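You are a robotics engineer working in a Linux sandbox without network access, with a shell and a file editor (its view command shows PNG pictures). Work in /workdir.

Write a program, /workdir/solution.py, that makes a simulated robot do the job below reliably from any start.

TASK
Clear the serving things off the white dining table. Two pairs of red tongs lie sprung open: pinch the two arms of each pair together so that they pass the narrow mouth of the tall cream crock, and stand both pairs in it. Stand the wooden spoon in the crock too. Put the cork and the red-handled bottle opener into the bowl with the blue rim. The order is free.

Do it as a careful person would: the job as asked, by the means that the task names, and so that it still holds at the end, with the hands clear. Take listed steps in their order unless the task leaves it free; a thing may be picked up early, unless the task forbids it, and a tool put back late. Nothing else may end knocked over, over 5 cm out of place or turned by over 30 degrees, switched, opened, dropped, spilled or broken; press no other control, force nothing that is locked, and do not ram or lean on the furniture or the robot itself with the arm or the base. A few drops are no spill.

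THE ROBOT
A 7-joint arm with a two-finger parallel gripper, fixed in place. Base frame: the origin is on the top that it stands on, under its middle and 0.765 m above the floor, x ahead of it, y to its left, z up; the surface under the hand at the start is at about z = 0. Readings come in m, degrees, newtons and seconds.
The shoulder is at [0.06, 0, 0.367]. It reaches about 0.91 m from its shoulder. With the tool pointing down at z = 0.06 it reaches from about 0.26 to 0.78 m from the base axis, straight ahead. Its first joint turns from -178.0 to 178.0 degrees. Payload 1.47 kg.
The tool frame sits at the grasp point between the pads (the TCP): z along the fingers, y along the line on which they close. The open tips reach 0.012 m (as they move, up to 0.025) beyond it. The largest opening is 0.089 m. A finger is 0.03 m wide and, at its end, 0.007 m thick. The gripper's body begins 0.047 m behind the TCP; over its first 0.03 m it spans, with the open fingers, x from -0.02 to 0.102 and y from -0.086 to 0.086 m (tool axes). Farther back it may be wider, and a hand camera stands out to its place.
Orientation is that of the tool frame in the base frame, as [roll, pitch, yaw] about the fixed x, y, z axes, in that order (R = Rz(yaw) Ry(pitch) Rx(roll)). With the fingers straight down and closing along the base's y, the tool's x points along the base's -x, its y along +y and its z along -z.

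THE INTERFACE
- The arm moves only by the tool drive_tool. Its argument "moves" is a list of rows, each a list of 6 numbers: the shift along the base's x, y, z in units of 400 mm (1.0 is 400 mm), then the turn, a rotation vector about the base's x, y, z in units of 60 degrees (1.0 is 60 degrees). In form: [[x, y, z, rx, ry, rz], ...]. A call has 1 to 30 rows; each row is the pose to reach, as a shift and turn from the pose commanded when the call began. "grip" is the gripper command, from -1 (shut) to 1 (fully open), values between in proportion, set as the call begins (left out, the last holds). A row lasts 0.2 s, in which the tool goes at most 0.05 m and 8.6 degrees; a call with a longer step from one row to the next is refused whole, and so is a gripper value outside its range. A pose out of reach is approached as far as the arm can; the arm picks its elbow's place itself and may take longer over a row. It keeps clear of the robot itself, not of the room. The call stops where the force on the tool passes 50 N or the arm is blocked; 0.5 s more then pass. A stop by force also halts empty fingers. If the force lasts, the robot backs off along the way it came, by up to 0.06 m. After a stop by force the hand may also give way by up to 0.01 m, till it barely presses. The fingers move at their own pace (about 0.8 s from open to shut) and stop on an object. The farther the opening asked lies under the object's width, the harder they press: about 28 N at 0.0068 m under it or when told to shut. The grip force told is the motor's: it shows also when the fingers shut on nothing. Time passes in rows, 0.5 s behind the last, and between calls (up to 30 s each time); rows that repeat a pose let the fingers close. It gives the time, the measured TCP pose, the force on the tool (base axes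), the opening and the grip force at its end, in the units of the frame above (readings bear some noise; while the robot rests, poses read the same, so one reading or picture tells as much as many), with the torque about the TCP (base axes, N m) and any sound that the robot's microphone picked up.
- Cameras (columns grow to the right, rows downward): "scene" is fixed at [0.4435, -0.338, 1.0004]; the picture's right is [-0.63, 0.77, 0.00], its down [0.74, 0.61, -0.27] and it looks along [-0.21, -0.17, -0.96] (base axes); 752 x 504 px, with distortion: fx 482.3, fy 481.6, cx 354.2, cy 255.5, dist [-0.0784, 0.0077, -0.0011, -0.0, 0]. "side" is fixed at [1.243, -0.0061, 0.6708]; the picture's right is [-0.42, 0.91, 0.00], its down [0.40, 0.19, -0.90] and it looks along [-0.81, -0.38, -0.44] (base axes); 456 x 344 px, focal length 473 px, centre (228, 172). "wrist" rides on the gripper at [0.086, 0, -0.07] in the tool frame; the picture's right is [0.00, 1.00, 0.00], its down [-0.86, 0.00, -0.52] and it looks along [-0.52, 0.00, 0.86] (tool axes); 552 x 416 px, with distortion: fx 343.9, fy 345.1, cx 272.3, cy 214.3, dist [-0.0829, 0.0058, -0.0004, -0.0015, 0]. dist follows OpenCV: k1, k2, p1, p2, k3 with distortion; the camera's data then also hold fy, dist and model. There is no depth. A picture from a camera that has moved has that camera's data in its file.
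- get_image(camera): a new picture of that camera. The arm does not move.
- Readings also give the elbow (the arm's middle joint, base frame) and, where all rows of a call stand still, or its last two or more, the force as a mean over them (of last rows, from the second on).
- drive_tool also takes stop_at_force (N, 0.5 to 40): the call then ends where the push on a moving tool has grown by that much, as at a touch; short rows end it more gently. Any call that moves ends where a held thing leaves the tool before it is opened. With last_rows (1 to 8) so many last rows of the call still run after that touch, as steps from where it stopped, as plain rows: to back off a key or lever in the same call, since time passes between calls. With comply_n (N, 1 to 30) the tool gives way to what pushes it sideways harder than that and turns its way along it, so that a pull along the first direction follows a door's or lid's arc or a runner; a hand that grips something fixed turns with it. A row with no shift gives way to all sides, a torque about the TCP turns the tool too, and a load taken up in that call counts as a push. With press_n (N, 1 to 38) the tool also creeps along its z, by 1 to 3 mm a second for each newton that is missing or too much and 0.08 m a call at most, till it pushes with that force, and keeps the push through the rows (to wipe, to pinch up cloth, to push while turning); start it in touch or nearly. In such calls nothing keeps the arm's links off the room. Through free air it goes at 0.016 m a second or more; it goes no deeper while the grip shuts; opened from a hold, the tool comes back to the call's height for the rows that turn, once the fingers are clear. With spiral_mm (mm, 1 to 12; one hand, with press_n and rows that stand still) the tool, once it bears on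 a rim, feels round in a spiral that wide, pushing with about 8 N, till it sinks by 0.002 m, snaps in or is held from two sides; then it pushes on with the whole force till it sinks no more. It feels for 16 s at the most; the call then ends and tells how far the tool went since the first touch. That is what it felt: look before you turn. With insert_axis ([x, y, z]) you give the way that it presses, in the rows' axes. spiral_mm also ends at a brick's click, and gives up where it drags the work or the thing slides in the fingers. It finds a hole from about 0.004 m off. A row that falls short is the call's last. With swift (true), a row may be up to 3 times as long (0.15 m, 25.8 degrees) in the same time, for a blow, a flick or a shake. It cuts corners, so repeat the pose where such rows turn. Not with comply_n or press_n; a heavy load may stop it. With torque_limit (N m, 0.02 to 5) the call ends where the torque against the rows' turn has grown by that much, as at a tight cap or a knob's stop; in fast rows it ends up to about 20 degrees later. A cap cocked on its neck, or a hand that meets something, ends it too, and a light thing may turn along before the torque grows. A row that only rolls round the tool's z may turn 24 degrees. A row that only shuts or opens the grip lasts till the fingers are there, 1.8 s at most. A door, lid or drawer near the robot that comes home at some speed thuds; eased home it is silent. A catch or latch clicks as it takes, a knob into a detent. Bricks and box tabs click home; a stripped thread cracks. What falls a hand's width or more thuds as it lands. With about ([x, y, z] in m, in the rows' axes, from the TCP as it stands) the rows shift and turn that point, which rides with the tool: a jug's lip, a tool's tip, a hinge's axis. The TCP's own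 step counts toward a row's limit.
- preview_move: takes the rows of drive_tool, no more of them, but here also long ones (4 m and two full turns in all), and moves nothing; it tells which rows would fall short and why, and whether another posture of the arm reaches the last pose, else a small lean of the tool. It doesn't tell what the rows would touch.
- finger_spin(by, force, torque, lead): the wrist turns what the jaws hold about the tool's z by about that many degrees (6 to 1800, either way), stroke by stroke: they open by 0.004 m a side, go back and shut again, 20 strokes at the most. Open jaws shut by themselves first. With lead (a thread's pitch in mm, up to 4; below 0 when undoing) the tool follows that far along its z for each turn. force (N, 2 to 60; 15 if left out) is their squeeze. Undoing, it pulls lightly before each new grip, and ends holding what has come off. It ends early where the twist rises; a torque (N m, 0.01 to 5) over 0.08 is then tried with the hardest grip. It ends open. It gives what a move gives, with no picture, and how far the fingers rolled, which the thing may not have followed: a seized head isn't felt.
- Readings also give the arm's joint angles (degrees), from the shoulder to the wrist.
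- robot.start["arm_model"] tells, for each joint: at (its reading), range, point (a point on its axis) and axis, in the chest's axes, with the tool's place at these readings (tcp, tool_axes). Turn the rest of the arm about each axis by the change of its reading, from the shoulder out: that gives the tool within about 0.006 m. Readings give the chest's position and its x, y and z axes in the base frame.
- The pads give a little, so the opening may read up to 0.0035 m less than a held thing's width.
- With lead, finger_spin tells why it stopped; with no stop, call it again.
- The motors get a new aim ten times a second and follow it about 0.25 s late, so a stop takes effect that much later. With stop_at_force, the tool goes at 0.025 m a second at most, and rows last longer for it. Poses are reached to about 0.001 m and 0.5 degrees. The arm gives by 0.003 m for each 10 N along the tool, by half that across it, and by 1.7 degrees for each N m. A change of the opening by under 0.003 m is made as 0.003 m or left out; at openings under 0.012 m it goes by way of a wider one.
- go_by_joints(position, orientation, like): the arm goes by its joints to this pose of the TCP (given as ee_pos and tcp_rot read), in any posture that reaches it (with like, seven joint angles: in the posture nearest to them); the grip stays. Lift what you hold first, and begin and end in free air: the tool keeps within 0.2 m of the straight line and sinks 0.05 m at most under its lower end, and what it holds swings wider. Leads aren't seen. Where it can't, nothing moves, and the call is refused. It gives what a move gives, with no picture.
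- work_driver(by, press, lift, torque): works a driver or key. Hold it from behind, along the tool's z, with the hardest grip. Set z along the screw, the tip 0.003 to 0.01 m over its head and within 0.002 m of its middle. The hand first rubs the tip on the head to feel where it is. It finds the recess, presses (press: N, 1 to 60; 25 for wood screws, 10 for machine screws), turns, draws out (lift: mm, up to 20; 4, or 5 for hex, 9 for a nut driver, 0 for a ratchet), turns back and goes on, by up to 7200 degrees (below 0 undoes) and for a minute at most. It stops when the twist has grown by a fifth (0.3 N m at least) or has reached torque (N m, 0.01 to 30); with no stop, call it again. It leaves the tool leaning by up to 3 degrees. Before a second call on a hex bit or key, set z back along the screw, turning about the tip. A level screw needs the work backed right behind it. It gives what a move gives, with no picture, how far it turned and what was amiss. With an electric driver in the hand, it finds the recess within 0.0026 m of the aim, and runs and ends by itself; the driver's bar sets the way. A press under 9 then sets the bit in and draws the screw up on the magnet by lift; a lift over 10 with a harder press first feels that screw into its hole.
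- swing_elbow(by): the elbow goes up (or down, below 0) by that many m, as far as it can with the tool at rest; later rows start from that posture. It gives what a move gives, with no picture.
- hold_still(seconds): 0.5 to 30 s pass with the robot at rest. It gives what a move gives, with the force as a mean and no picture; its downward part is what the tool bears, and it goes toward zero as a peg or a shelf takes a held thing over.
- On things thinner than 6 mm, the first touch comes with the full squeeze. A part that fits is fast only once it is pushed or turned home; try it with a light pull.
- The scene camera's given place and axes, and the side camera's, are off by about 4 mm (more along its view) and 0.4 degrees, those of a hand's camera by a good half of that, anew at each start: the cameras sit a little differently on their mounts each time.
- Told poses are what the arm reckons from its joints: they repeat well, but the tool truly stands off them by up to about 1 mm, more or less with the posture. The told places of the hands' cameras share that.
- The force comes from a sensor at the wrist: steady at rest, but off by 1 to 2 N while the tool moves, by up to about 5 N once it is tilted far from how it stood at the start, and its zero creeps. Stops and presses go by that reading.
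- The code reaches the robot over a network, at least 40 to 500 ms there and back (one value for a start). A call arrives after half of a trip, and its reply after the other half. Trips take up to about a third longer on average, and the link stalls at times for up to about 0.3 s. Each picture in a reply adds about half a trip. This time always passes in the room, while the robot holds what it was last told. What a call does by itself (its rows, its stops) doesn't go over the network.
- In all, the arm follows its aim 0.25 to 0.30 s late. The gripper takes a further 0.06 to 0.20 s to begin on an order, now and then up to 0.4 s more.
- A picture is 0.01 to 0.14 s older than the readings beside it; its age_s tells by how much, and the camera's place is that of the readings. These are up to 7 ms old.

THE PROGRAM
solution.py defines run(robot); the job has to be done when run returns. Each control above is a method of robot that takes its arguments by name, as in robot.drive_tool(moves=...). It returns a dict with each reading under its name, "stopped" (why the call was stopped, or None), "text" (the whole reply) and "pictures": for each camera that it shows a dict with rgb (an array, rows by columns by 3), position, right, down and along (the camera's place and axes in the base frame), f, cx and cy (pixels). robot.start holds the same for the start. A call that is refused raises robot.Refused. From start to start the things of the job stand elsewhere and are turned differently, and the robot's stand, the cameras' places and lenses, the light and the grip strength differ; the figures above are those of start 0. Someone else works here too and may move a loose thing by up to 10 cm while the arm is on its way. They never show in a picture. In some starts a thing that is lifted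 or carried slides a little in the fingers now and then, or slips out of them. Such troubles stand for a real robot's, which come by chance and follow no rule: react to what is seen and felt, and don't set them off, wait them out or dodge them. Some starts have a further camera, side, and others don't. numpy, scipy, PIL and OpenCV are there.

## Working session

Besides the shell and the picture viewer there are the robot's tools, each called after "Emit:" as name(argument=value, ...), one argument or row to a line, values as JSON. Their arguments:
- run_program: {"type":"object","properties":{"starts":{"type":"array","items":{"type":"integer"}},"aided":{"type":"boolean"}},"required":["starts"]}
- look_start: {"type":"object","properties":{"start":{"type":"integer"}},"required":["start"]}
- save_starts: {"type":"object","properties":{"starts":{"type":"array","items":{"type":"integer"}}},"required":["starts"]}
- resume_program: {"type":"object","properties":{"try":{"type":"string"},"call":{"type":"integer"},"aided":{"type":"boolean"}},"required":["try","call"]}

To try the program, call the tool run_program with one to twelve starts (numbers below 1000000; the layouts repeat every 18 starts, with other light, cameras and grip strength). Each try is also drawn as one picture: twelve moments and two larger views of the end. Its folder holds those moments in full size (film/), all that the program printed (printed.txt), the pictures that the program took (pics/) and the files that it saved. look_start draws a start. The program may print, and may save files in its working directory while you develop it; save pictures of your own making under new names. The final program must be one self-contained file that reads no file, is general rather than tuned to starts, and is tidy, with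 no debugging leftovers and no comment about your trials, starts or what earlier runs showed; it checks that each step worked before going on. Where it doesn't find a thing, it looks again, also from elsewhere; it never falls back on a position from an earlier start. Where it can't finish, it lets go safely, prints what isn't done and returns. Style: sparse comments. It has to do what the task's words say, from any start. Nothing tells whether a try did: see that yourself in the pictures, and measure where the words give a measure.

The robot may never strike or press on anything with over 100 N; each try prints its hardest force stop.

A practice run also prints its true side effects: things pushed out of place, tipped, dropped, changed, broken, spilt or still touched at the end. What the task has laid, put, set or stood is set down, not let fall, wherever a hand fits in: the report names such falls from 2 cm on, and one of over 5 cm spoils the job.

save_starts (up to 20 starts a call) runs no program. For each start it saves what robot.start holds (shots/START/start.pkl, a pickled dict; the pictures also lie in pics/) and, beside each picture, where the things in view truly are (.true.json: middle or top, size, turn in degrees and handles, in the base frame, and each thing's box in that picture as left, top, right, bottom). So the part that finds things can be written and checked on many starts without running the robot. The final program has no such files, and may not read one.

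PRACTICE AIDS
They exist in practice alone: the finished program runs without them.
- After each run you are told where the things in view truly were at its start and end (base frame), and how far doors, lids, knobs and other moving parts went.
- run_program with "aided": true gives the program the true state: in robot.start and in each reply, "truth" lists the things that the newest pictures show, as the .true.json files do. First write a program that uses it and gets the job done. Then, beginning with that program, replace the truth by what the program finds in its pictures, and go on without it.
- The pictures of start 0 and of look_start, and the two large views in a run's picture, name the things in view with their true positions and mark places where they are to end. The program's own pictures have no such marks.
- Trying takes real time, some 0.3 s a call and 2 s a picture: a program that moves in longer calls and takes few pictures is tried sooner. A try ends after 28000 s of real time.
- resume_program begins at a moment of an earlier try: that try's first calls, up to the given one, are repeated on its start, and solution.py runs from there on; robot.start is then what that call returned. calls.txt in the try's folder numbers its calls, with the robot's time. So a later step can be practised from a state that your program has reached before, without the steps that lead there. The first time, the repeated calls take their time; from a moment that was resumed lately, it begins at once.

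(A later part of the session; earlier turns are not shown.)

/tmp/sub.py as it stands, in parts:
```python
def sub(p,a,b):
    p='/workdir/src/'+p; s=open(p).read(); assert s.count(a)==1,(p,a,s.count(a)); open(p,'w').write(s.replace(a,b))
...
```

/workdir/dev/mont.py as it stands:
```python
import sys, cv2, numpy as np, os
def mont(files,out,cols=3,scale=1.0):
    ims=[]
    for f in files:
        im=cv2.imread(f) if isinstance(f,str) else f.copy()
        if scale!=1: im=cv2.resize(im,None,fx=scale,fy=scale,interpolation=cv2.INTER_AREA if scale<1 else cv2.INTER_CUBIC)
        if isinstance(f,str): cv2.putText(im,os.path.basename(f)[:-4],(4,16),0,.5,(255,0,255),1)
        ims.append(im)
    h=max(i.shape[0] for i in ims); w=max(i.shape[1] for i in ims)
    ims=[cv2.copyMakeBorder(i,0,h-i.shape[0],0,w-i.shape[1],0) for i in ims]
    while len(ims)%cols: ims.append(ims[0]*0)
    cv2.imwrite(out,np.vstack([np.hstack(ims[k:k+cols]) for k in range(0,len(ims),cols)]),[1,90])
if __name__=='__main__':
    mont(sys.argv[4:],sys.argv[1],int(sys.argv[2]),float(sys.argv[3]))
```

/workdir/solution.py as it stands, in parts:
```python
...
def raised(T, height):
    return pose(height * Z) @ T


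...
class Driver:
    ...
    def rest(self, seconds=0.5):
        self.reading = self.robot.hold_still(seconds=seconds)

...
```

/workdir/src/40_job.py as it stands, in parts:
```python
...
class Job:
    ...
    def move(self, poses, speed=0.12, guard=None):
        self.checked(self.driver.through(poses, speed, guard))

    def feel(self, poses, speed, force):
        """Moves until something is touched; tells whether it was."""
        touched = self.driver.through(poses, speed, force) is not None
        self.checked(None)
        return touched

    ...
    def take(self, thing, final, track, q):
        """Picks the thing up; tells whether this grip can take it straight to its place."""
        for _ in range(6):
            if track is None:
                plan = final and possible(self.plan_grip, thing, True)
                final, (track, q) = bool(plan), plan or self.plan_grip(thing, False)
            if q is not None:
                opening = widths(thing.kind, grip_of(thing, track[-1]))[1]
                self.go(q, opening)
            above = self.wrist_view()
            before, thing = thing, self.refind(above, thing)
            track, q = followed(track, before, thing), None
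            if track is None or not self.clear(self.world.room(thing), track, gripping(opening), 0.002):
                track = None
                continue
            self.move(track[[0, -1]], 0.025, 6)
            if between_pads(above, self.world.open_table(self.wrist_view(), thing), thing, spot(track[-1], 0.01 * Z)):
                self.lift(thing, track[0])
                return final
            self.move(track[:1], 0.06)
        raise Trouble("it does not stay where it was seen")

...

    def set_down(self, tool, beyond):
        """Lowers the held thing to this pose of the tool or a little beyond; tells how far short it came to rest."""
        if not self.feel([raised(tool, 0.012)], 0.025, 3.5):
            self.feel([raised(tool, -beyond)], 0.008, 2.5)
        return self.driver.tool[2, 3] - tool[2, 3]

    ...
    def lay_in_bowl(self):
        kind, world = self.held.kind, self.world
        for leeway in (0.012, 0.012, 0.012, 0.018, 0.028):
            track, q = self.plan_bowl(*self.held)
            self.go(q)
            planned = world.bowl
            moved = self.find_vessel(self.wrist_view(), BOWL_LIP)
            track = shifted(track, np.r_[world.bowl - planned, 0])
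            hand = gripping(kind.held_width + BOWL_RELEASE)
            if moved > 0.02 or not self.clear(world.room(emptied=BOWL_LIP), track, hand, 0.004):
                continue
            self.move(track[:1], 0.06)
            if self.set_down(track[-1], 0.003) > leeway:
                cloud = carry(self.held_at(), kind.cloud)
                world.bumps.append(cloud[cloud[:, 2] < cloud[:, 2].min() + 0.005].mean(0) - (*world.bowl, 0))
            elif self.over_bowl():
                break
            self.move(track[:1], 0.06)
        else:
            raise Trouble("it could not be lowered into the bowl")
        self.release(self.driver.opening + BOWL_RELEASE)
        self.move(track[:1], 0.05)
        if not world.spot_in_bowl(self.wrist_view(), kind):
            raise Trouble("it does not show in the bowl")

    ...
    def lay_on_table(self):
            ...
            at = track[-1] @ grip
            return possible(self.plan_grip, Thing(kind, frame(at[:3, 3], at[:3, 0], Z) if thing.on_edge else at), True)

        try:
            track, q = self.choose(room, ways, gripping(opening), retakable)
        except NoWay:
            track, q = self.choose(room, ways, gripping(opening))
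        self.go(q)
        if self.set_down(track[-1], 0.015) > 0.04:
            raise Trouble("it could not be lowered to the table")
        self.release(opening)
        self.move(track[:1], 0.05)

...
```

```bash
cd /workdir; cat src/20_motion.py src/35_plan.py
```

```text
# ---------------------------------------------------------------- planning

# Each track is a row of tool poses that begins in free air.
Ways = collections.namedtuple("Ways", "tracks prices")
AMPLE = 0.025
JOINT_WEIGHT = np.array([1.2, 1.2, 0.8, 0.8, 0.5, 0.5, 0.35])


def gather(pairs):
    tracks, prices = zip(*pairs) if pairs else (np.zeros((0, 1, 4, 4)), ())
    return Ways(np.array(tracks), np.array(prices, float))


def joint_distance(a, b):
    return norm((a - b) * JOINT_WEIGHT, axis=-1)


class Planner:
    def __init__(self, arm):
        self.arm = arm
        self.rng = np.random.default_rng(1)

    def shortlist(self, room, ways, hand, count):
        """The cheapest ways that are in reach and clear for the hand, and their prices."""
        stretch = self.arm.stretch(ways.tracks).max(1)
        prices = ways.prices + 400 * np.maximum(stretch - 0.93, 0) ** 2
        order = np.argsort(prices, kind="stable")
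        order = order[(stretch[order] < 0.988) & np.isfinite(prices[order])]
        able = np.zeros(0, int)
        while len(order) and len(able) < count:
            batch, order = order[:100], order[100:]
            batch = batch[room.hand_gap(ways.tracks[batch, -1], hand) > 0]
            able = np.r_[able, batch[room.hand_gap(ways.tracks[batch], hand).min(1) > 0]]
        prices[able] += 25 * np.maximum(0.012 - room.hand_gap(ways.tracks[able], hand[:len(PALM)]).min(1), 0)
        return able[np.argsort(prices[able], kind="stable")[:count]], prices

    def postures(self, room, ways, hand, now):
        """Clear postures for the best ways: each one's way, the joints along it, and a cost."""
        arm, tracks = self.arm, ways.tracks
        able, prices = self.shortlist(room, ways, hand, 60)
        which = np.repeat(able, max(16, 240 // max(len(able), 1)))
        if len(which):
            seeds = arm.seeds(tracks[which, 0], self.rng)
            seeds[np.unique(which, return_index=True)[1]] = now
            q, ok = arm.solve(tracks[which, 0], seeds, 22)
            which, path = which[ok], [q[ok]]
        if not len(which):
            return which, np.zeros((0, tracks.shape[1], 7)), np.zeros(0)
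        good = np.ones(len(which), bool)
        for k in range(1, tracks.shape[1]):
            q, ok = arm.solve(tracks[which, k], path[-1], 6)
            good &= ok & (np.abs(q - path[-1]).max(1) < rad(30))
            path.append(q)
        path = np.stack(path, 1)
        slack = arm.slack(path).min(1)
        good &= (slack > rad(12)) & (path[..., 3].min(1) > rad(35)) & (np.abs(path[..., 2]).max(1) < rad(110))
        which, path, slack = which[good], path[good], slack[good]
        if not len(which):
            return which, path, np.zeros(0)
        gap = room.arm_gap(arm, path, hand).min(1)
        links = room.arm_gap(arm, path, hand[:7]).min(1)
        cost = (prices[which] + 60 * np.maximum(0.025 - links, 0) + 3 * np.maximum(rad(30) - slack, 0)
                + 0.15 * np.abs(path[:, 0, [2, 4]]).sum(1)
                + 0.15 * joint_distance(path[:, 0], now))
        return which[gap > 0], path[gap > 0], cost[gap > 0]

    def offers(self, room, ways, hand, now):
        """Ways with a posture to begin them in: first from the cheapest, then from ever wider samples."""
        for share in (1, 0.5, 0.15, 0.04):
            prices = np.where(self.rng.random(len(ways.prices)) < share, ways.prices, np.inf)
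            which, paths, costs = self.postures(room, Ways(ways.tracks, prices), hand, now)
            yield from ((which[k], paths[k, 0]) for k in np.argsort(costs))

    def straight(self, room, q, poses, hand):
        """The gaps on the way from the posture q straight through these poses, and the posture at the end."""
        path = [q]
        for B in poses:
            A = self.arm.tool_at(path[-1])
            steps = int(max(norm(B[:3, 3] - A[:3, 3]) / 0.02, norm(turn_between(A, B)) / 0.08)) + 1
            for t in np.linspace(0, 1, steps + 1)[1:]:
                q, ok = self.arm.solve(blend(A, B, t)[None], path[-1][None], 4)
                if not ok[0] or self.arm.slack(q[0]) < rad(4) or np.abs(q - path[-1]).max() > rad(20):
                    return np.array([0, -np.inf]), q[0]
                path.append(q[0])
        return room.arm_gap(self.arm, np.array(path), hand), path[-1]

    def standoff(self, room, q, hand):
        """The posture with ample room, or with the most, to which a short straight move leads from q."""
        arm, tool, lengths = self.arm, self.arm.tool_at(q), 0.02 * np.arange(7)
        directions = unit(np.r_[[Z, -tool[:3, 2]], circle(1, 1, 8), circle(1, 0.2, 8)])
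        path, able = [np.tile(q, (len(directions), 1))], [np.ones(len(directions), bool)]
        for length in lengths[1:]:
            step, ok = arm.solve(np.array([pose(length * way) @ tool for way in directions]), path[-1], 5)
            ok &= (np.abs(step - path[-1]).max(1) < rad(12)) & (arm.slack(step) > rad(10))
            path.append(step)
            able.append(able[-1] & ok)
        gaps = room.arm_gap(arm, np.array(path), hand)
        worth = np.where(able & (np.minimum.accumulate(gaps) > gaps[0] - 0.002),
                         np.minimum(gaps, AMPLE) - 0.04 * lengths[:, None], -np.inf)
        step, way = np.unravel_index(worth.argmax(), worth.shape)
        return path[step][way] if step else q

    def route(self, room, a, b, hand, toll=None):
        """Joint waypoints from a to b, by a lazily checked roadmap; toll prices the tool's poses."""
        arm, rng = self.arm, self.rng
        spare = np.minimum(room.arm_gap(arm, np.array([a, b]), hand) - 0.002, 0.02)

        def price(p, q):
            way = np.linspace(p, q, int(joint_distance(p, q) / 0.045) + 3)
            need = np.minimum(0.02, np.minimum(spare[0] + 0.05 * joint_distance(way, a),
                                               spare[1] + 0.05 * joint_distance(way, b)))
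            if (room.arm_gap(arm, way, hand) < need).any():
                return np.inf
            return 0.15 + joint_distance(p, q) * (1 + (toll(arm.tool_at(way)) if toll else 0))

        direct = price(a, b)
        if direct < 0.2 + 1.15 * joint_distance(a, b):
            return [a, b]
        A, B = arm.tool_at(a), arm.tool_at(b)
        for count, spread in ((120, 0.25), (260, 0.6), (400, 0.35), (500, 0.8)):
            t = np.clip(rng.uniform(-0.2, 1.2, count), 0, 1)
            seeds = a + t[:, None] * (b - a)
            poses = np.array([pose(rng.normal(0, 0.15 * spread, 3) + rng.uniform(0, 0.2 + spread / 3) * Z)
                              @ blend(A, B, s) for s in t])
            nodes = np.r_[arm.solve(poses, seeds, 12)[0],
                          seeds + rng.normal(0, spread, (count, 7)) - rng.uniform(0, 0.6, (count, 1)) * np.eye(7)[1]]
            nodes = nodes[(arm.slack(nodes) > rad(10)) & (nodes[:, 3] > rad(22))]
            nodes = np.r_[[a, b], nodes[room.arm_gap(arm, nodes, hand) > AMPLE]]
            cost = 0.15 + joint_distance(nodes[:, None], nodes)
            if toll:
                own = np.array([toll(T[None]) for T in arm.tool_at(nodes)])
                cost += (cost - 0.15) * (own[:, None] + own) / 2
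            known = np.zeros(cost.shape, bool)
            cost[0, 1], known[0, 1] = direct, True
            for _ in range(900):
                total, before = dijkstra(cost, indices=0, return_predecessors=True)
                if not np.isfinite(total[1]):
                    break
                way = [1]
                while way[0]:
                    way.insert(0, before[way[0]])
                open_edges = [(i, j) for i, j in zip(way, way[1:]) if not known[i, j]]
                if not open_edges:
                    return list(nodes[way])
                for i, j in open_edges:
                    cost[i, j] = cost[j, i] = price(nodes[i], nodes[j])
                    known[i, j] = known[j, i] = True
            if np.isfinite(direct):
                return [a, b]
        raise NoWay("no clear way for the arm")


# ---------------------------------------------------------------- driving

class Driver:
    def __init__(self, robot, arm):
        self.robot, self.arm = robot, arm
        self.reading = robot.start

    @property
    def tool(self):
        turn = Rotation.from_euler("xyz", self.reading["tcp_rot"], degrees=True)
        return pose(self.reading["ee_pos"], turn.as_rotvec())

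    @property
    def joints(self):
        return rad(self.reading["joint angles"])

    @property
    def opening(self):
        return self.reading["grip_width"]

    @property
    def force(self):
        return np.array(self.reading["force"])

    def rest(self, seconds=0.5):
        self.reading = self.robot.hold_still(seconds=seconds)

    def grip(self, opening):
        order = float(np.clip(2 * opening / OPEN - 1, -1, 1))
        self.reading = self.robot.drive_tool(moves=[[0] * 6] * 3, grip=order)

    def through(self, poses, speed=0.12, guard=None):
        """Straight moves through these poses; tells why the robot stopped early, or None."""
        rows, last = [], self.tool
        for T in poses:
            steps = max(norm(T[:3, 3] - last[:3, 3]) / (0.2 * speed),
                        norm(turn_between(last, T)) / min(rad(7), 0.9 * speed))
            rows += [blend(last, T, t) for t in np.linspace(0, 1, int(steps) + 2)[1:]]
            last = T
        rows.append(last)
        options = {"stop_at_force": guard} if guard else {}
        for part in np.array_split(rows, -(-len(rows) // 30)):
            here = self.tool
            moves = np.c_[(part[:, :3, 3] - here[:3, 3]) / 0.4, turn_between(here, part) / rad(60)]
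            self.reading = self.robot.drive_tool(moves=moves.tolist(), **options)
            if self.reading["stopped"]:
                return self.reading["stopped"]
            if norm((self.tool - part[-1])[:3, 3]) > 0.015 or norm(turn_between(self.tool, part[-1])) > rad(5):
                return "it fell short"
        return None

    def swing(self, a, b, splits=2):
        """A joint move, in halves if the robot refuses it; tells why the robot stopped early, or None."""
        T = self.arm.tool_at(b)
        angles = Rotation.from_matrix(T[:3, :3]).as_euler("xyz", degrees=True)
        try:
            self.reading = self.robot.go_by_joints(position=T[:3, 3].tolist(), orientation=angles.tolist(),
                                                   like=np.degrees(b).tolist())
        except self.robot.Refused:
            if not splits:
                return self.through([T])
            return self.swing(a, (a + b) / 2, splits - 1) or self.swing((a + b) / 2, b, splits - 1)
        return self.reading["stopped"]


# ---------------------------------------------------------------- ways to take and to set down

Slot = collections.namedtuple("Slot", "entry leans")
# Lines in the crock, by their offsets at the floor and at the rim: ahead of the hand and to its left.
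# Each thing enters behind the last and is leant forward to keep the mouth free; the second tongs lean
# back and aside, so that the two hinges pass each other.
SPOON_SLOT = Slot(((0.008, 0), (0.002, 0)), [((0.008, 0), (0.017, 0.021))])
TONGS_SLOTS = (Slot(((-0.026, -0.004), (-0.013, -0.003)), [((-0.02, -0.003), (0.018, -0.006))]),
               Slot(((-0.026, 0), (-0.015, 0)), [((-0.013, -0.003), (-0.024, 0.012)), ((-0.025, 0), (-0.022, -0.014)),
                                                 ((-0.022, 0), (-0.024, 0.01))]))
# Shifts of a line's lower end that take the tip past what stands in the crock.
SIDESTEPS = ((0, 0), (-0.009, 0), (0, -0.022), (0, 0.022), (0.012, -0.034), (0.012, 0.034), (0.03, 0))
HOVER, JUST_OUT = 0.23, 0.205
BOWL_RELEASE = 0.01


def about(point, turn):
    return pose(point) @ pose(turn=turn) @ pose(-np.asarray(point))


def shifted(T, shift):
    return pose(shift) @ T


def track_to(T, back):
    return np.stack([shifted(T, back), shifted(T, back / 2), T], -3)


def carried(kind, grip):
    return np.c_[carry(grip, kind.spheres[:, :3]), kind.spheres[:, 3:]]


def cork_grips(thing, bearings, heights, lowest):
    """Tool poses, with prices, that come to the cork from these directions."""
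    choices = itertools.product(bearings, (90, 75, 60, 48, 38, 29), (1, -1), heights)
    return [(tool_on(thing.middle + up * Z, heading(a), rad(pitch), flip, lowest + up), abs(pitch - 70) / 100 + 8 * up)
            for a, pitch, flip, up in choices]


def lying_grips(thing, final):
    """Tool poses, with prices, across a lying thing; one for the crock is taken slantwise at its back end."""
    kind, along, lift = thing.kind, unit(thing.at[:3, 0] * (1, 1, 0)), 0
    pitches, flips, ideal = (35, 45, 60, 75, 90, 105, 120, 135, 145), (1, -1), (kind.balance, 90, 100)
    rolls = (0, -10, 10, -18, 18) if final else (0, -15, 15, -28, 28)
    if kind is CORK:
        stations = (0,)
    elif kind is OPENER:
        stations, ideal = (0.025, 0.04, 0.055, 0.07) + (0.01,) * (not final), (0.045, 90, 100)
    elif thing.on_edge:
        stations, rolls, lift = () if final else (0.03, 0.06, 0.09, 0.115, 0.15), (0, -15, 15), 0.009
    elif final:
        stations, rolls = (0.08, 0.07, 0.06) if kind is SPOON else (0.03,), (0,)
        pitches, flips, ideal = (54, 59, 64, 68), (-1,), (stations[0], 68 if kind is SPOON else 63, 12)
    else:
        stations = (0.03, 0.06, 0.09, 0.115, 0.145, 0.17) + (0.195,) * (kind is SPOON)
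    tools = []
    for station, pitch, roll, flip in itertools.product(stations, pitches, rolls, flips):
        point = spot(thing.at, station * X) + lift * Z
        lowest = 0.001 + lift + (kind.span / 2 + 0.005) * abs(np.sin(rad(roll)))
        tools.append((about(point, rad(roll) * along) @ tool_on(point, along, rad(pitch), flip, lowest),
                      6 * abs(station - ideal[0]) + abs(pitch - ideal[1]) / ideal[2] + abs(roll) / 40))
    return tools


def grips(thing, final):
    """Ways to take the thing. Those that are not final only serve to lay it elsewhere; a cork is taken by its ends."""
    x, y, z = thing.at[:3, 0]
    if abs(z) > 0.7:
        tools = cork_grips(thing, rad(np.arange(0, 360, 10)), (0, 0.015), 0.009)
    elif thing.kind is CORK and not final:
        tools = cork_grips(thing, np.arctan2(y, x) + rad(np.r_[30:151:10, 210:331:10]), (0,), 0.002)
    else:
        tools = lying_grips(thing, final)
    return gather([(track_to(T, 0.07 * unit(Z - slant * T[:3, 2])), price + 0.05 * slant)
                   for T, price in tools for slant in (0, 3)])


def grip_of(thing, tool):
    """The thing's pose in the tool once the pads have centred it; a cork's y axis is laid along the tool's."""
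    grip = inv(tool) @ thing.at
    place, along = grip[:3, 3] * (1, 0, 1), grip[:3, 0] * (1, 0, 1)
    if thing.kind is CORK and norm(along) < 0.9:
        return frame(place, Y, X)
    return frame(place, along, np.cross(along, Y) if thing.kind is CORK else grip[:3, 2])


def widths(kind, grip):
    """The thing's width in this grip, and an opening wide enough to come down around it."""
    if kind is CORK and abs(grip[1, 0]) > 0.7:
        return 0.044, 0.066
    if kind is TONGS and abs(grip[1, 2]) > 0.7:
        return 0.018, 0.038
    return kind.held_width, kind.span + (kind is TONGS) * max(inv(grip)[0, 3] - 0.03, 0) * 2 * TONGS_OPEN


def followed(track, before, now):
    """The track moved along with its thing, or None if the thing lies much otherwise than before."""
    a, b = before.at[:3, 0], now.at[:3, 0]
    if a @ b < np.cos(rad(8)) or norm(now.middle - before.middle) > 0.025:
        return None
    return shifted(about(before.middle, np.cross(a, b)[2] * Z), (now.middle - before.middle) * (1, 1, 0)) @ track


@functools.cache
def bowl_poses(kind):
    """Poses in which the thing touches the inside of a bowl at the origin, priced by how far it would settle.

    The opener is longer than the bowl is wide, so it goes in slantwise with one end on the bottom."""
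    if kind is CORK:
        places = [(0, 0), *circle(0.02, 0, 8)[:, :2], *circle(0.03, 0, 12)[:, :2], *circle(0.037, 0, 12)[:, :2]]
        choices = itertools.product(range(-180, 180, 15), (0,), places)
    else:
        choices = [(side * slope, roll, (-side * out, 0)) for side, slope, roll, out in itertools.product(
            (1, -1), (27, 33, 39, 46), (0, -20, 20, -35, 35), (0.018, 0.027, 0.036))]
    poses, prices = [], []
    for slope, roll, place in choices:
        T = pose((*place, 0), rad(slope) * Y) @ pose(turn=rad(roll) * X) @ pose(-(kind.back + kind.tip) / 2 * X)
        cloud = carry(T, kind.cloud)
        radius = norm(cloud[:, :2], axis=1)
        T = raised(T, (np.where(radius < 0.069, np.interp(radius, *BOWL_INSIDE.T), 0) - cloud[:, 2]).max())
        for a, drop in itertools.product(rad(np.arange(0, 360, 15)), (0.002, 0.007, 0.012)):
            poses.append(pose(drop * Z, a * Z) @ T)
            prices.append(50 * (spot(T, kind.balance * X)[2] + drop) + abs(roll) / 100)
    return np.array(poses), np.array(prices) - min(prices)


def into_bowl(kind, grip, bowl, taken):
    """Ways to lay the held thing in the bowl, clear of the points in it that are taken."""
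    poses, prices = bowl_poses(kind)
    useful = (poses[:, 2, :3] @ grip[2, :3] < -0.45) & (prices < 1.6)
    poses, prices = poses[useful], prices[useful]
    tools = poses @ inv(grip)
    if len(taken):
        tips = hand_spheres(kind.held_width + BOWL_RELEASE)[len(PALM):]
        spheres = np.r_[carried(kind, grip), tips[tips[:, 3] < 0.005]]
        near = cKDTree(taken[:, :2]).query(carry(tools, spheres[:, :3])[..., :2], distance_upper_bound=0.03)[0]
        prices = prices + 90 * np.maximum(spheres[:, 3] + 0.004 - near, 0).max(1)
    return Ways(track_to(shifted(tools, np.r_[bowl, 0]), 0.09 * Z), prices + 0.4 * np.maximum(-tools[:, 2, 0], 0))


def standing(kind, crock, bearing, line):
    """The thing's pose on this line in the crock, with its tip on the floor."""
    floor = pose((*crock, 0), bearing * Z)
    low, high = spot(floor, (*line[0], CROCK_FLOOR)), spot(floor, (*line[1], CROCK_RIM))
    return frame(low, low - high, -heading(bearing)) @ pose(-kind.tip * X)


def drawn_out(T, length):
    return T @ pose(-length * X)


def into_crock(kind, grip, crock, bearings, slot):
    """Ways into the crock and away. They begin beside it, where the hand's camera sees the rim."""
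    pairs = []
    for bearing, price in bearings:
        entry = standing(kind, crock, bearing, slot.entry)
        down = [drawn_out(entry, length) @ inv(grip) for length in (HOVER, 0.15, 0.075, 0)]
        leant = standing(kind, crock, bearing, slot.leans[0]) @ inv(grip)
        ahead, left = heading(bearing), heading(bearing + np.pi / 2)
        for side, back in itertools.product((0.125, -0.125), (0.11, 0.07)):
            beside = [shifted(down[0], shift) for shift in np.linspace(side * left - back * ahead, -0.07 * ahead, 3)]
            pairs.append(([*beside, *down, leant, leant @ pose(-0.09 * Z)], price + 4 * (0.11 - back)))
    return gather(pairs)


def on_rim(crock, direction):
    """Ways to pinch the crock's wall on the side to which it is to be drawn; so it slides without tipping."""
    point, tangent = np.r_[crock, CROCK_RIM - 0.007] + 0.041 * direction, np.cross(Z, direction)
    return gather([(track_to(tool_on(point, tangent, rad(90 + lean), flip, CROCK_RIM - 0.02), 0.06 * Z),
                    abs(lean) / 100) for lean in (0, -10, 10, -20, 20, -30, 30) for flip in (1, -1)])
```

```bash
cd /workdir; cat /tmp/pp.py; python3 /tmp/pp.py 060_start343:21 060_start343:22 060_start343:23 060_start343:26
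```

```text
import sys,glob
sys.path.insert(0,'/workdir/dev')
from mont import mont
def P(run,n):
    fs=[f for f in sorted(glob.glob(f'/workdir/runs/{run}/pics/*.png'),key=lambda f:int(f.split('/')[-1].split('_')[0])) if '/000_' not in f]
    return fs[n-1]
if __name__=='__main__':
    import cv2,numpy as np
    ims=[cv2.resize(cv2.imread(P(a.split(':')[0],int(a.split(':')[1]))),(440,330),interpolation=cv2.INTER_AREA) for a in sys.argv[1:]]
    ims+=[ims[0]*0]*(-len(ims)%3)
    cv2.imwrite('/workdir/v/p.jpg',np.vstack([np.hstack(ims[i:i+3]) for i in range(0,len(ims),3)]))
```

View /workdir/v/p.jpg

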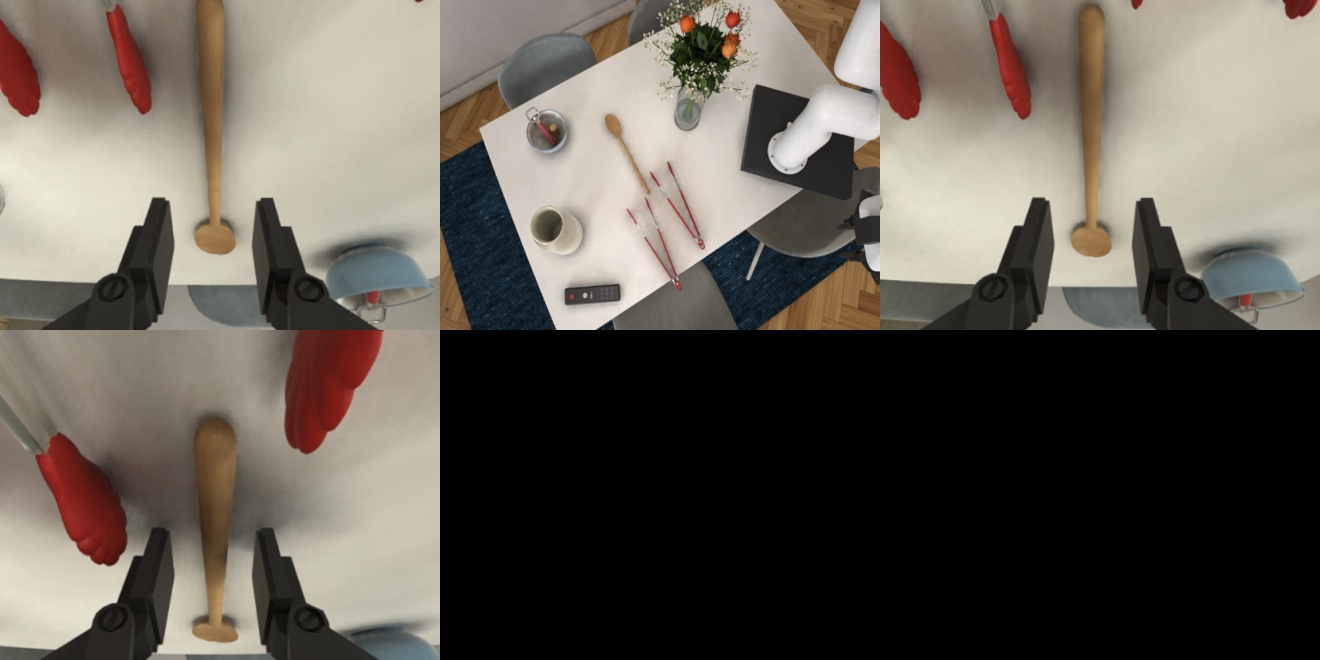

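```bash
cd /workdir; grep -n -B12 -A22 'turned too far' runs/060_start345/log.txt | cut -c1-170 | head -70; cat dev/probe.py
```

```text
233- 409.0 c178   -> find_grip st[0.0067 0.0018 0.0115] ax[-0.8   -0.008  0.599] cpu3
234- 409.0 c178   -> spot_vessel crock True e[3. 5.] 
235- 409.0 c178   insert -0.4170 .
236- 418.4 c181    pic 41 wrist
237- 418.4 c181     in_hand q0.65
238- 418.4 c181    -> find_grip st[0.0065 0.002  0.0114] ax[-0.822 -0.01   0.57 ] 
239- 418.4 c182    drive_tool  stopped in row 13: the force on the tool  p [ 0.6974 -0.0944  0.4488] w 0.0156 F [-0.1, -0.2, 0.1]
240- 426.0 c184   -> insert rim clr 0.2303 
241- 426.0 c184    -> standoff 0.04 gaps [-0.009  0.027] 
242- 430.6 c186   -> go [  99.   47. -104.  116.   38.   30.    9.] off[-0. -0.  0. -0.  0.  0. -0.] 
243- 430.6 c187   pic 42 wrist
244- 430.6 c187    in_hand q0.91
245: 430.6 c187    !! find_grip Trouble it has turned too far in the fingers
246: 430.6 c187   !! stand_in_crock Trouble it has turned too far in the fingers
247: 430.6 c187  !! clear_away Trouble it has turned too far in the fingers
248- 430.6 c187 recover
249- 430.6 c187  withdraw
250- 430.6 c187  lay_on_table
251- 439.6 c188   -> go [ 66.  30. -64. 124.   1.  45. -84.] off[-0. -1.  0.  1. -1. -1.  0.] 
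252- 443.6 c190    drive_tool  stopped in row 4: the force on the tool   p [ 0.5375 -0.0351  0.1113] w 0.0156 F [0.3, 0.2, -2.0]
253- 445.1 c190   -> set_down 0.0789 F[ 0.3  0.2 -2. ] 
254- 445.1 c190   !! lay_on_table Trouble it could not be lowered to the table
255- 445.1 c190  withdraw
256- 449.6 c191  lay_on_table
257- 452.2 c192   -> go [ 65.  29. -63. 124.  -1.  45. -83.] off[-0.  0.  0. -0.  0.  0.  0.] 
258- 456.3 c194    drive_tool  stopped in row 5: the force on the tool   p [ 0.5373 -0.0343  0.1054] w 0.0156 F [0.1, 0.1, -2.1]
259- 458.0 c194   -> set_down 0.0730 F[ 0.1  0.1 -2.1] 
260- 458.0 c194   !! lay_on_table Trouble it could not be lowered to the table
261- 458.0 c194  withdraw
262- 462.5 c195  lay_on_table
263- 465.1 c196   -> go [ 64.  28. -62. 124.  -2.  45. -82.] off[-0.  0.  0. -0. -0.  0.  0.] 
264- 469.2 c198    drive_tool  stopped in row 6: the force on the tool   p [ 0.5375 -0.0347  0.1037] w 0.0156 F [0.6, 0.0, -2.3]
265- 471.0 c198   -> set_down 0.0713 F[ 0.6  0.  -2.3] 
266- 471.0 c198   !! lay_on_table Trouble it could not be lowered to the table
267- 471.0 c198  withdraw
268- 475.5 c200  drive_tool  stopped in row 20: the force on the tool  p [ 0.5375 -0.0344  0.102 ] w 0.0156 F [0.1, -0.3, -2.0]
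269- 480.2 c201  drive_tool grip   p [ 0.5375 -0.0349  0.1021] w 0.0361 F [0.0, -0.2, -0.8]
import numpy as np
def run(robot):
    s=robot.start
    print('tool',s['ee_pos'],s['tcp_rot'],'F',s['force'],'w',s['grip_width'],s.get('stopped'))
    print(s.get('text'))
    seen={}
    for cam in ('scene','wrist','side'):
        try: r=robot.get_image(camera=cam)
        except Exception: continue
        for t in r.get('truth',[]):
            if any(k in t['name'] for k in ('tongs','spoon','utensil')): seen[(t['name'],tuple(np.round(t['centre'],2)))]=t
    for t in seen.values(): print({k:v for k,v in t.items() if k not in('box','size')})
```

```bash
cd /workdir; sed -n 186,196p runs/060_start345/calls.txt; cat > dev/probe2.py <<'E'
import numpy as np
def run(robot):
    s=robot.start
    print('tool',s['ee_pos'],s['tcp_rot'],'F',s['force'],'w',s['grip_width'])
    z=s['ee_pos'][2]
    for limit in (6,9,12,16):
        n=int((z-0.044)/0.004)+1
        if n<=1: break
        r=robot.drive_tool(moves=[[0,0,-(z-0.044)*(k+1)/n/0.4,0,0,0] for k in range(n)],stop_at_force=limit)
        z=r['ee_pos'][2]
        print(limit,r['ee_pos'],r['tcp_rot'],r['force'],r['ft_torque'],r['grip_width'],(r['stopped'] or '')[:30])
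        if not r['stopped']: break
    for cam in ('wrist','side','scene'):
        try: r=robot.get_image(camera=cam)
        except Exception: continue
        for t in r.get('truth',[]):
            if 'tongs' in t['name']: print(cam,{k:v for k,v in t.items() if k not in('box','size')})
E
cp dev/probe2.py solution.py
```

```text
186 430.6 s drive_tool
187 430.9 s get_image
188 439.6 s drive_tool
189 443.6 s drive_tool
190 445.1 s drive_tool
191 449.6 s drive_tool
192 452.2 s drive_tool
193 456.3 s drive_tool
194 458.0 s drive_tool
195 462.5 s drive_tool
196 465.1 s drive_tool
```

Emit:
resume_program(
  try="060_start345",
  call=190,
  aided=true,
)

```text
start 345: the program ran to its end; ended at 450 s after 4 calls; force stops 0; side effects: tongs is still touched; tongs/arm is still touched; picture: runs/061_start345/film.png
truly, at the start (base frame, m): wine cork middle [0.64, 0.013, 0.022], turned -147.0 degrees; breakfast bowl middle [0.68, -0.42, 0.033], turned 180.0 degrees; bottle opener middle [0.42, -0.38, 0.012], turned 180.0 degrees; wooden spoon middle [0.54, -0.28, 0.008], turned -90.0 degrees; crock top [0.706, -0.103, 0.005], turned -95.0 degrees; tongs middle [0.535, 0.045, 0.013], turned -90.0 degrees; tongs middle [0.415, -0.015, 0.015], turned -90.0 degrees; tied bouquet middle [0.23, -0.24, 0.214], turned 180.0 degrees; glass vase middle [0.23, -0.24, 0.118], turned 180.0 degrees; utensil crock middle [0.706, -0.103, 0.101], turned -95.0 degrees
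truly, at the end (base frame, m): wine cork middle [0.654, -0.427, 0.029], turned 156.0 degrees; breakfast bowl middle [0.675, -0.421, 0.033], turned -180.0 degrees; bottle opener middle [0.681, -0.444, 0.05], turned -75.0 degrees; wooden spoon middle [0.712, -0.086, 0.147], turned -66.0 degrees; tongs middle [0.534, -0.15, 0.027], turned -98.0 degrees; tongs middle [0.688, -0.111, 0.14], turned -16.0 degrees; utensil crock middle [0.707, -0.101, 0.101], turned -96.0 degrees; television remote middle [0.76, 0.07, 0.009], turned -115.0 degrees; remote channel button middle [0.778, 0.061, 0.022], slid to -0.0 (shut 0.0, open 0.002); remote power button middle [0.814, 0.044, 0.022], slid to -0.0 (shut 0.0, open 0.002); glass vase middle [0.23, -0.24, 0.118], turned 180.0 degrees
truly, parts that move: remote channel button slides from 0 (shut) to 2 (open) mm: -0 at the start, -0 to -0 on the way, -0 at the end; remote power button slides from 0 (shut) to 2 (open) mm: -0 at the start, -0 to -0 on the way, -0 at the end
tool [0.5373, -0.0351, 0.1116] [180.0, 26.0, 88.4] F [0.3, 0.2, -2.0] w 0.0156
6 [0.5375, -0.035, 0.0445] [-179.9, 26.9, 88.4] [0.6, 1.1, 0.5] [-0.41, 0.08, -0.05] 0.0156 
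wrist {'name': 'tongs', 'centre': [0.534, -0.15, 0.027], 'yaw': -99.0, 'tilt': 5, 'foot_top_z': [0.0, 0.054], 'handles': [[0.524, -0.117, 0.03]]}
wrist {'name': 'tongs', 'centre': [0.688, -0.111, 0.14], 'yaw': -16.0, 'tilt': 99, 'foot_top_z': [0.005, 0.275], 'handles': [[0.688, -0.095, 0.172]]}
side {'name': 'tongs', 'centre': [0.534, -0.15, 0.027], 'yaw': -98.0, 'tilt': 5, 'foot_top_z': [0.0, 0.054], 'handles': [[0.524, -0.117, 0.03]]}
side {'name': 'tongs', 'centre': [0.688, -0.111, 0.14], 'yaw': -16.0, 'tilt': 99, 'foot_top_z': [0.005, 0.275], 'handles': [[0.688, -0.095, 0.172]]}
scene {'name': 'tongs', 'centre': [0.534, -0.15, 0.027], 'yaw': -98.0, 'tilt': 5, 'foot_top_z': [0.0, 0.054], 'handles': [[0.524, -0.117, 0.03]]}
scene {'name': 'tongs', 'centre': [0.688, -0.111, 0.14], 'yaw': -16.0, 'tilt': 99, 'foot_top_z': [0.005, 0.275], 'handles': [[0.688, -0.095, 0.172]]}
```

```bash
cd /workdir; cat > /tmp/e1.py <<'E'
exec(open('/tmp/sub.py').read())
sub('40_job.py','''    def set_down(self, tool, beyond):
        """Lowers the held thing to this pose of the tool or a little beyond; tells how far short it came to rest."""
        if not self.feel([raised(tool, 0.012)], 0.025, 3.5):''','''    def set_down(self, tool, beyond, force):
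        """Lowers the held thing to this pose of the tool or a little beyond; tells how far short it came to rest."""
        if not self.feel([raised(tool, 0.012)], 0.025, force):''')
sub('40_job.py','self.set_down(track[-1], 0.003) > leeway','self.set_down(track[-1], 0.003, 3.5) > leeway')
sub('40_job.py','self.set_down(track[-1], 0.015) > 0.04','self.set_down(track[-1], 0.015, 7) > 0.04')
sub('40_job.py','''            self.move(track[[0, -1]], 0.025, 6)
''','''            if self.feel(track[[0, -1]], 0.025, 6):
                self.move([raised(track[-1], 0.0025)], 0.015, 6)
''')
E
cat /tmp/sub.py; python3 /tmp/e1.py; grep -n -A12 'above = self.wrist_view' src/40_job.py; ./mk.sh final; awk 'length>120' solution.py | wc -l; grep -n -E 'truth|open\(|print\(' solution.py
```

```text
def sub(p,a,b):
    p='/workdir/src/'+p; s=open(p).read(); assert s.count(a)==1,(p,a,s.count(a)); open(p,'w').write(s.replace(a,b))
def between(p,a,b,new):
    p='/workdir/src/'+p; s=open(p).read(); assert s.count(a)==1,(a,s.count(a)); i=s.index(a); j=s.index(b,i); open(p,'w').write(s[:i]+new+s[j:])
293:            above = self.wrist_view()
294-            before, thing = thing, self.refind(above, thing)
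295-            track, q = followed(track, before, thing), None
296-            if track is None or not self.clear(self.world.room(thing), track, gripping(opening), 0.002):
297-                track = None
298-                continue
299-            if self.feel(track[[0, -1]], 0.025, 6):
300-                self.move([raised(track[-1], 0.0025)], 0.015, 6)
301-            if between_pads(above, self.world.open_table(self.wrist_view(), thing), thing, spot(track[-1], 0.01 * Z)):
302-                self.lift(thing, track[0])
303-                return final
304-            self.move(track[:1], 0.06)
305-        raise Trouble("it does not stay where it was seen")
0
1965:                print(f"{item.name if item else 'looking round'}: {trouble}")
1976:        print(f"Stopped: {trouble}")
1978:    print("Not done: " + ", ".join(left) if left else "All done.")
```

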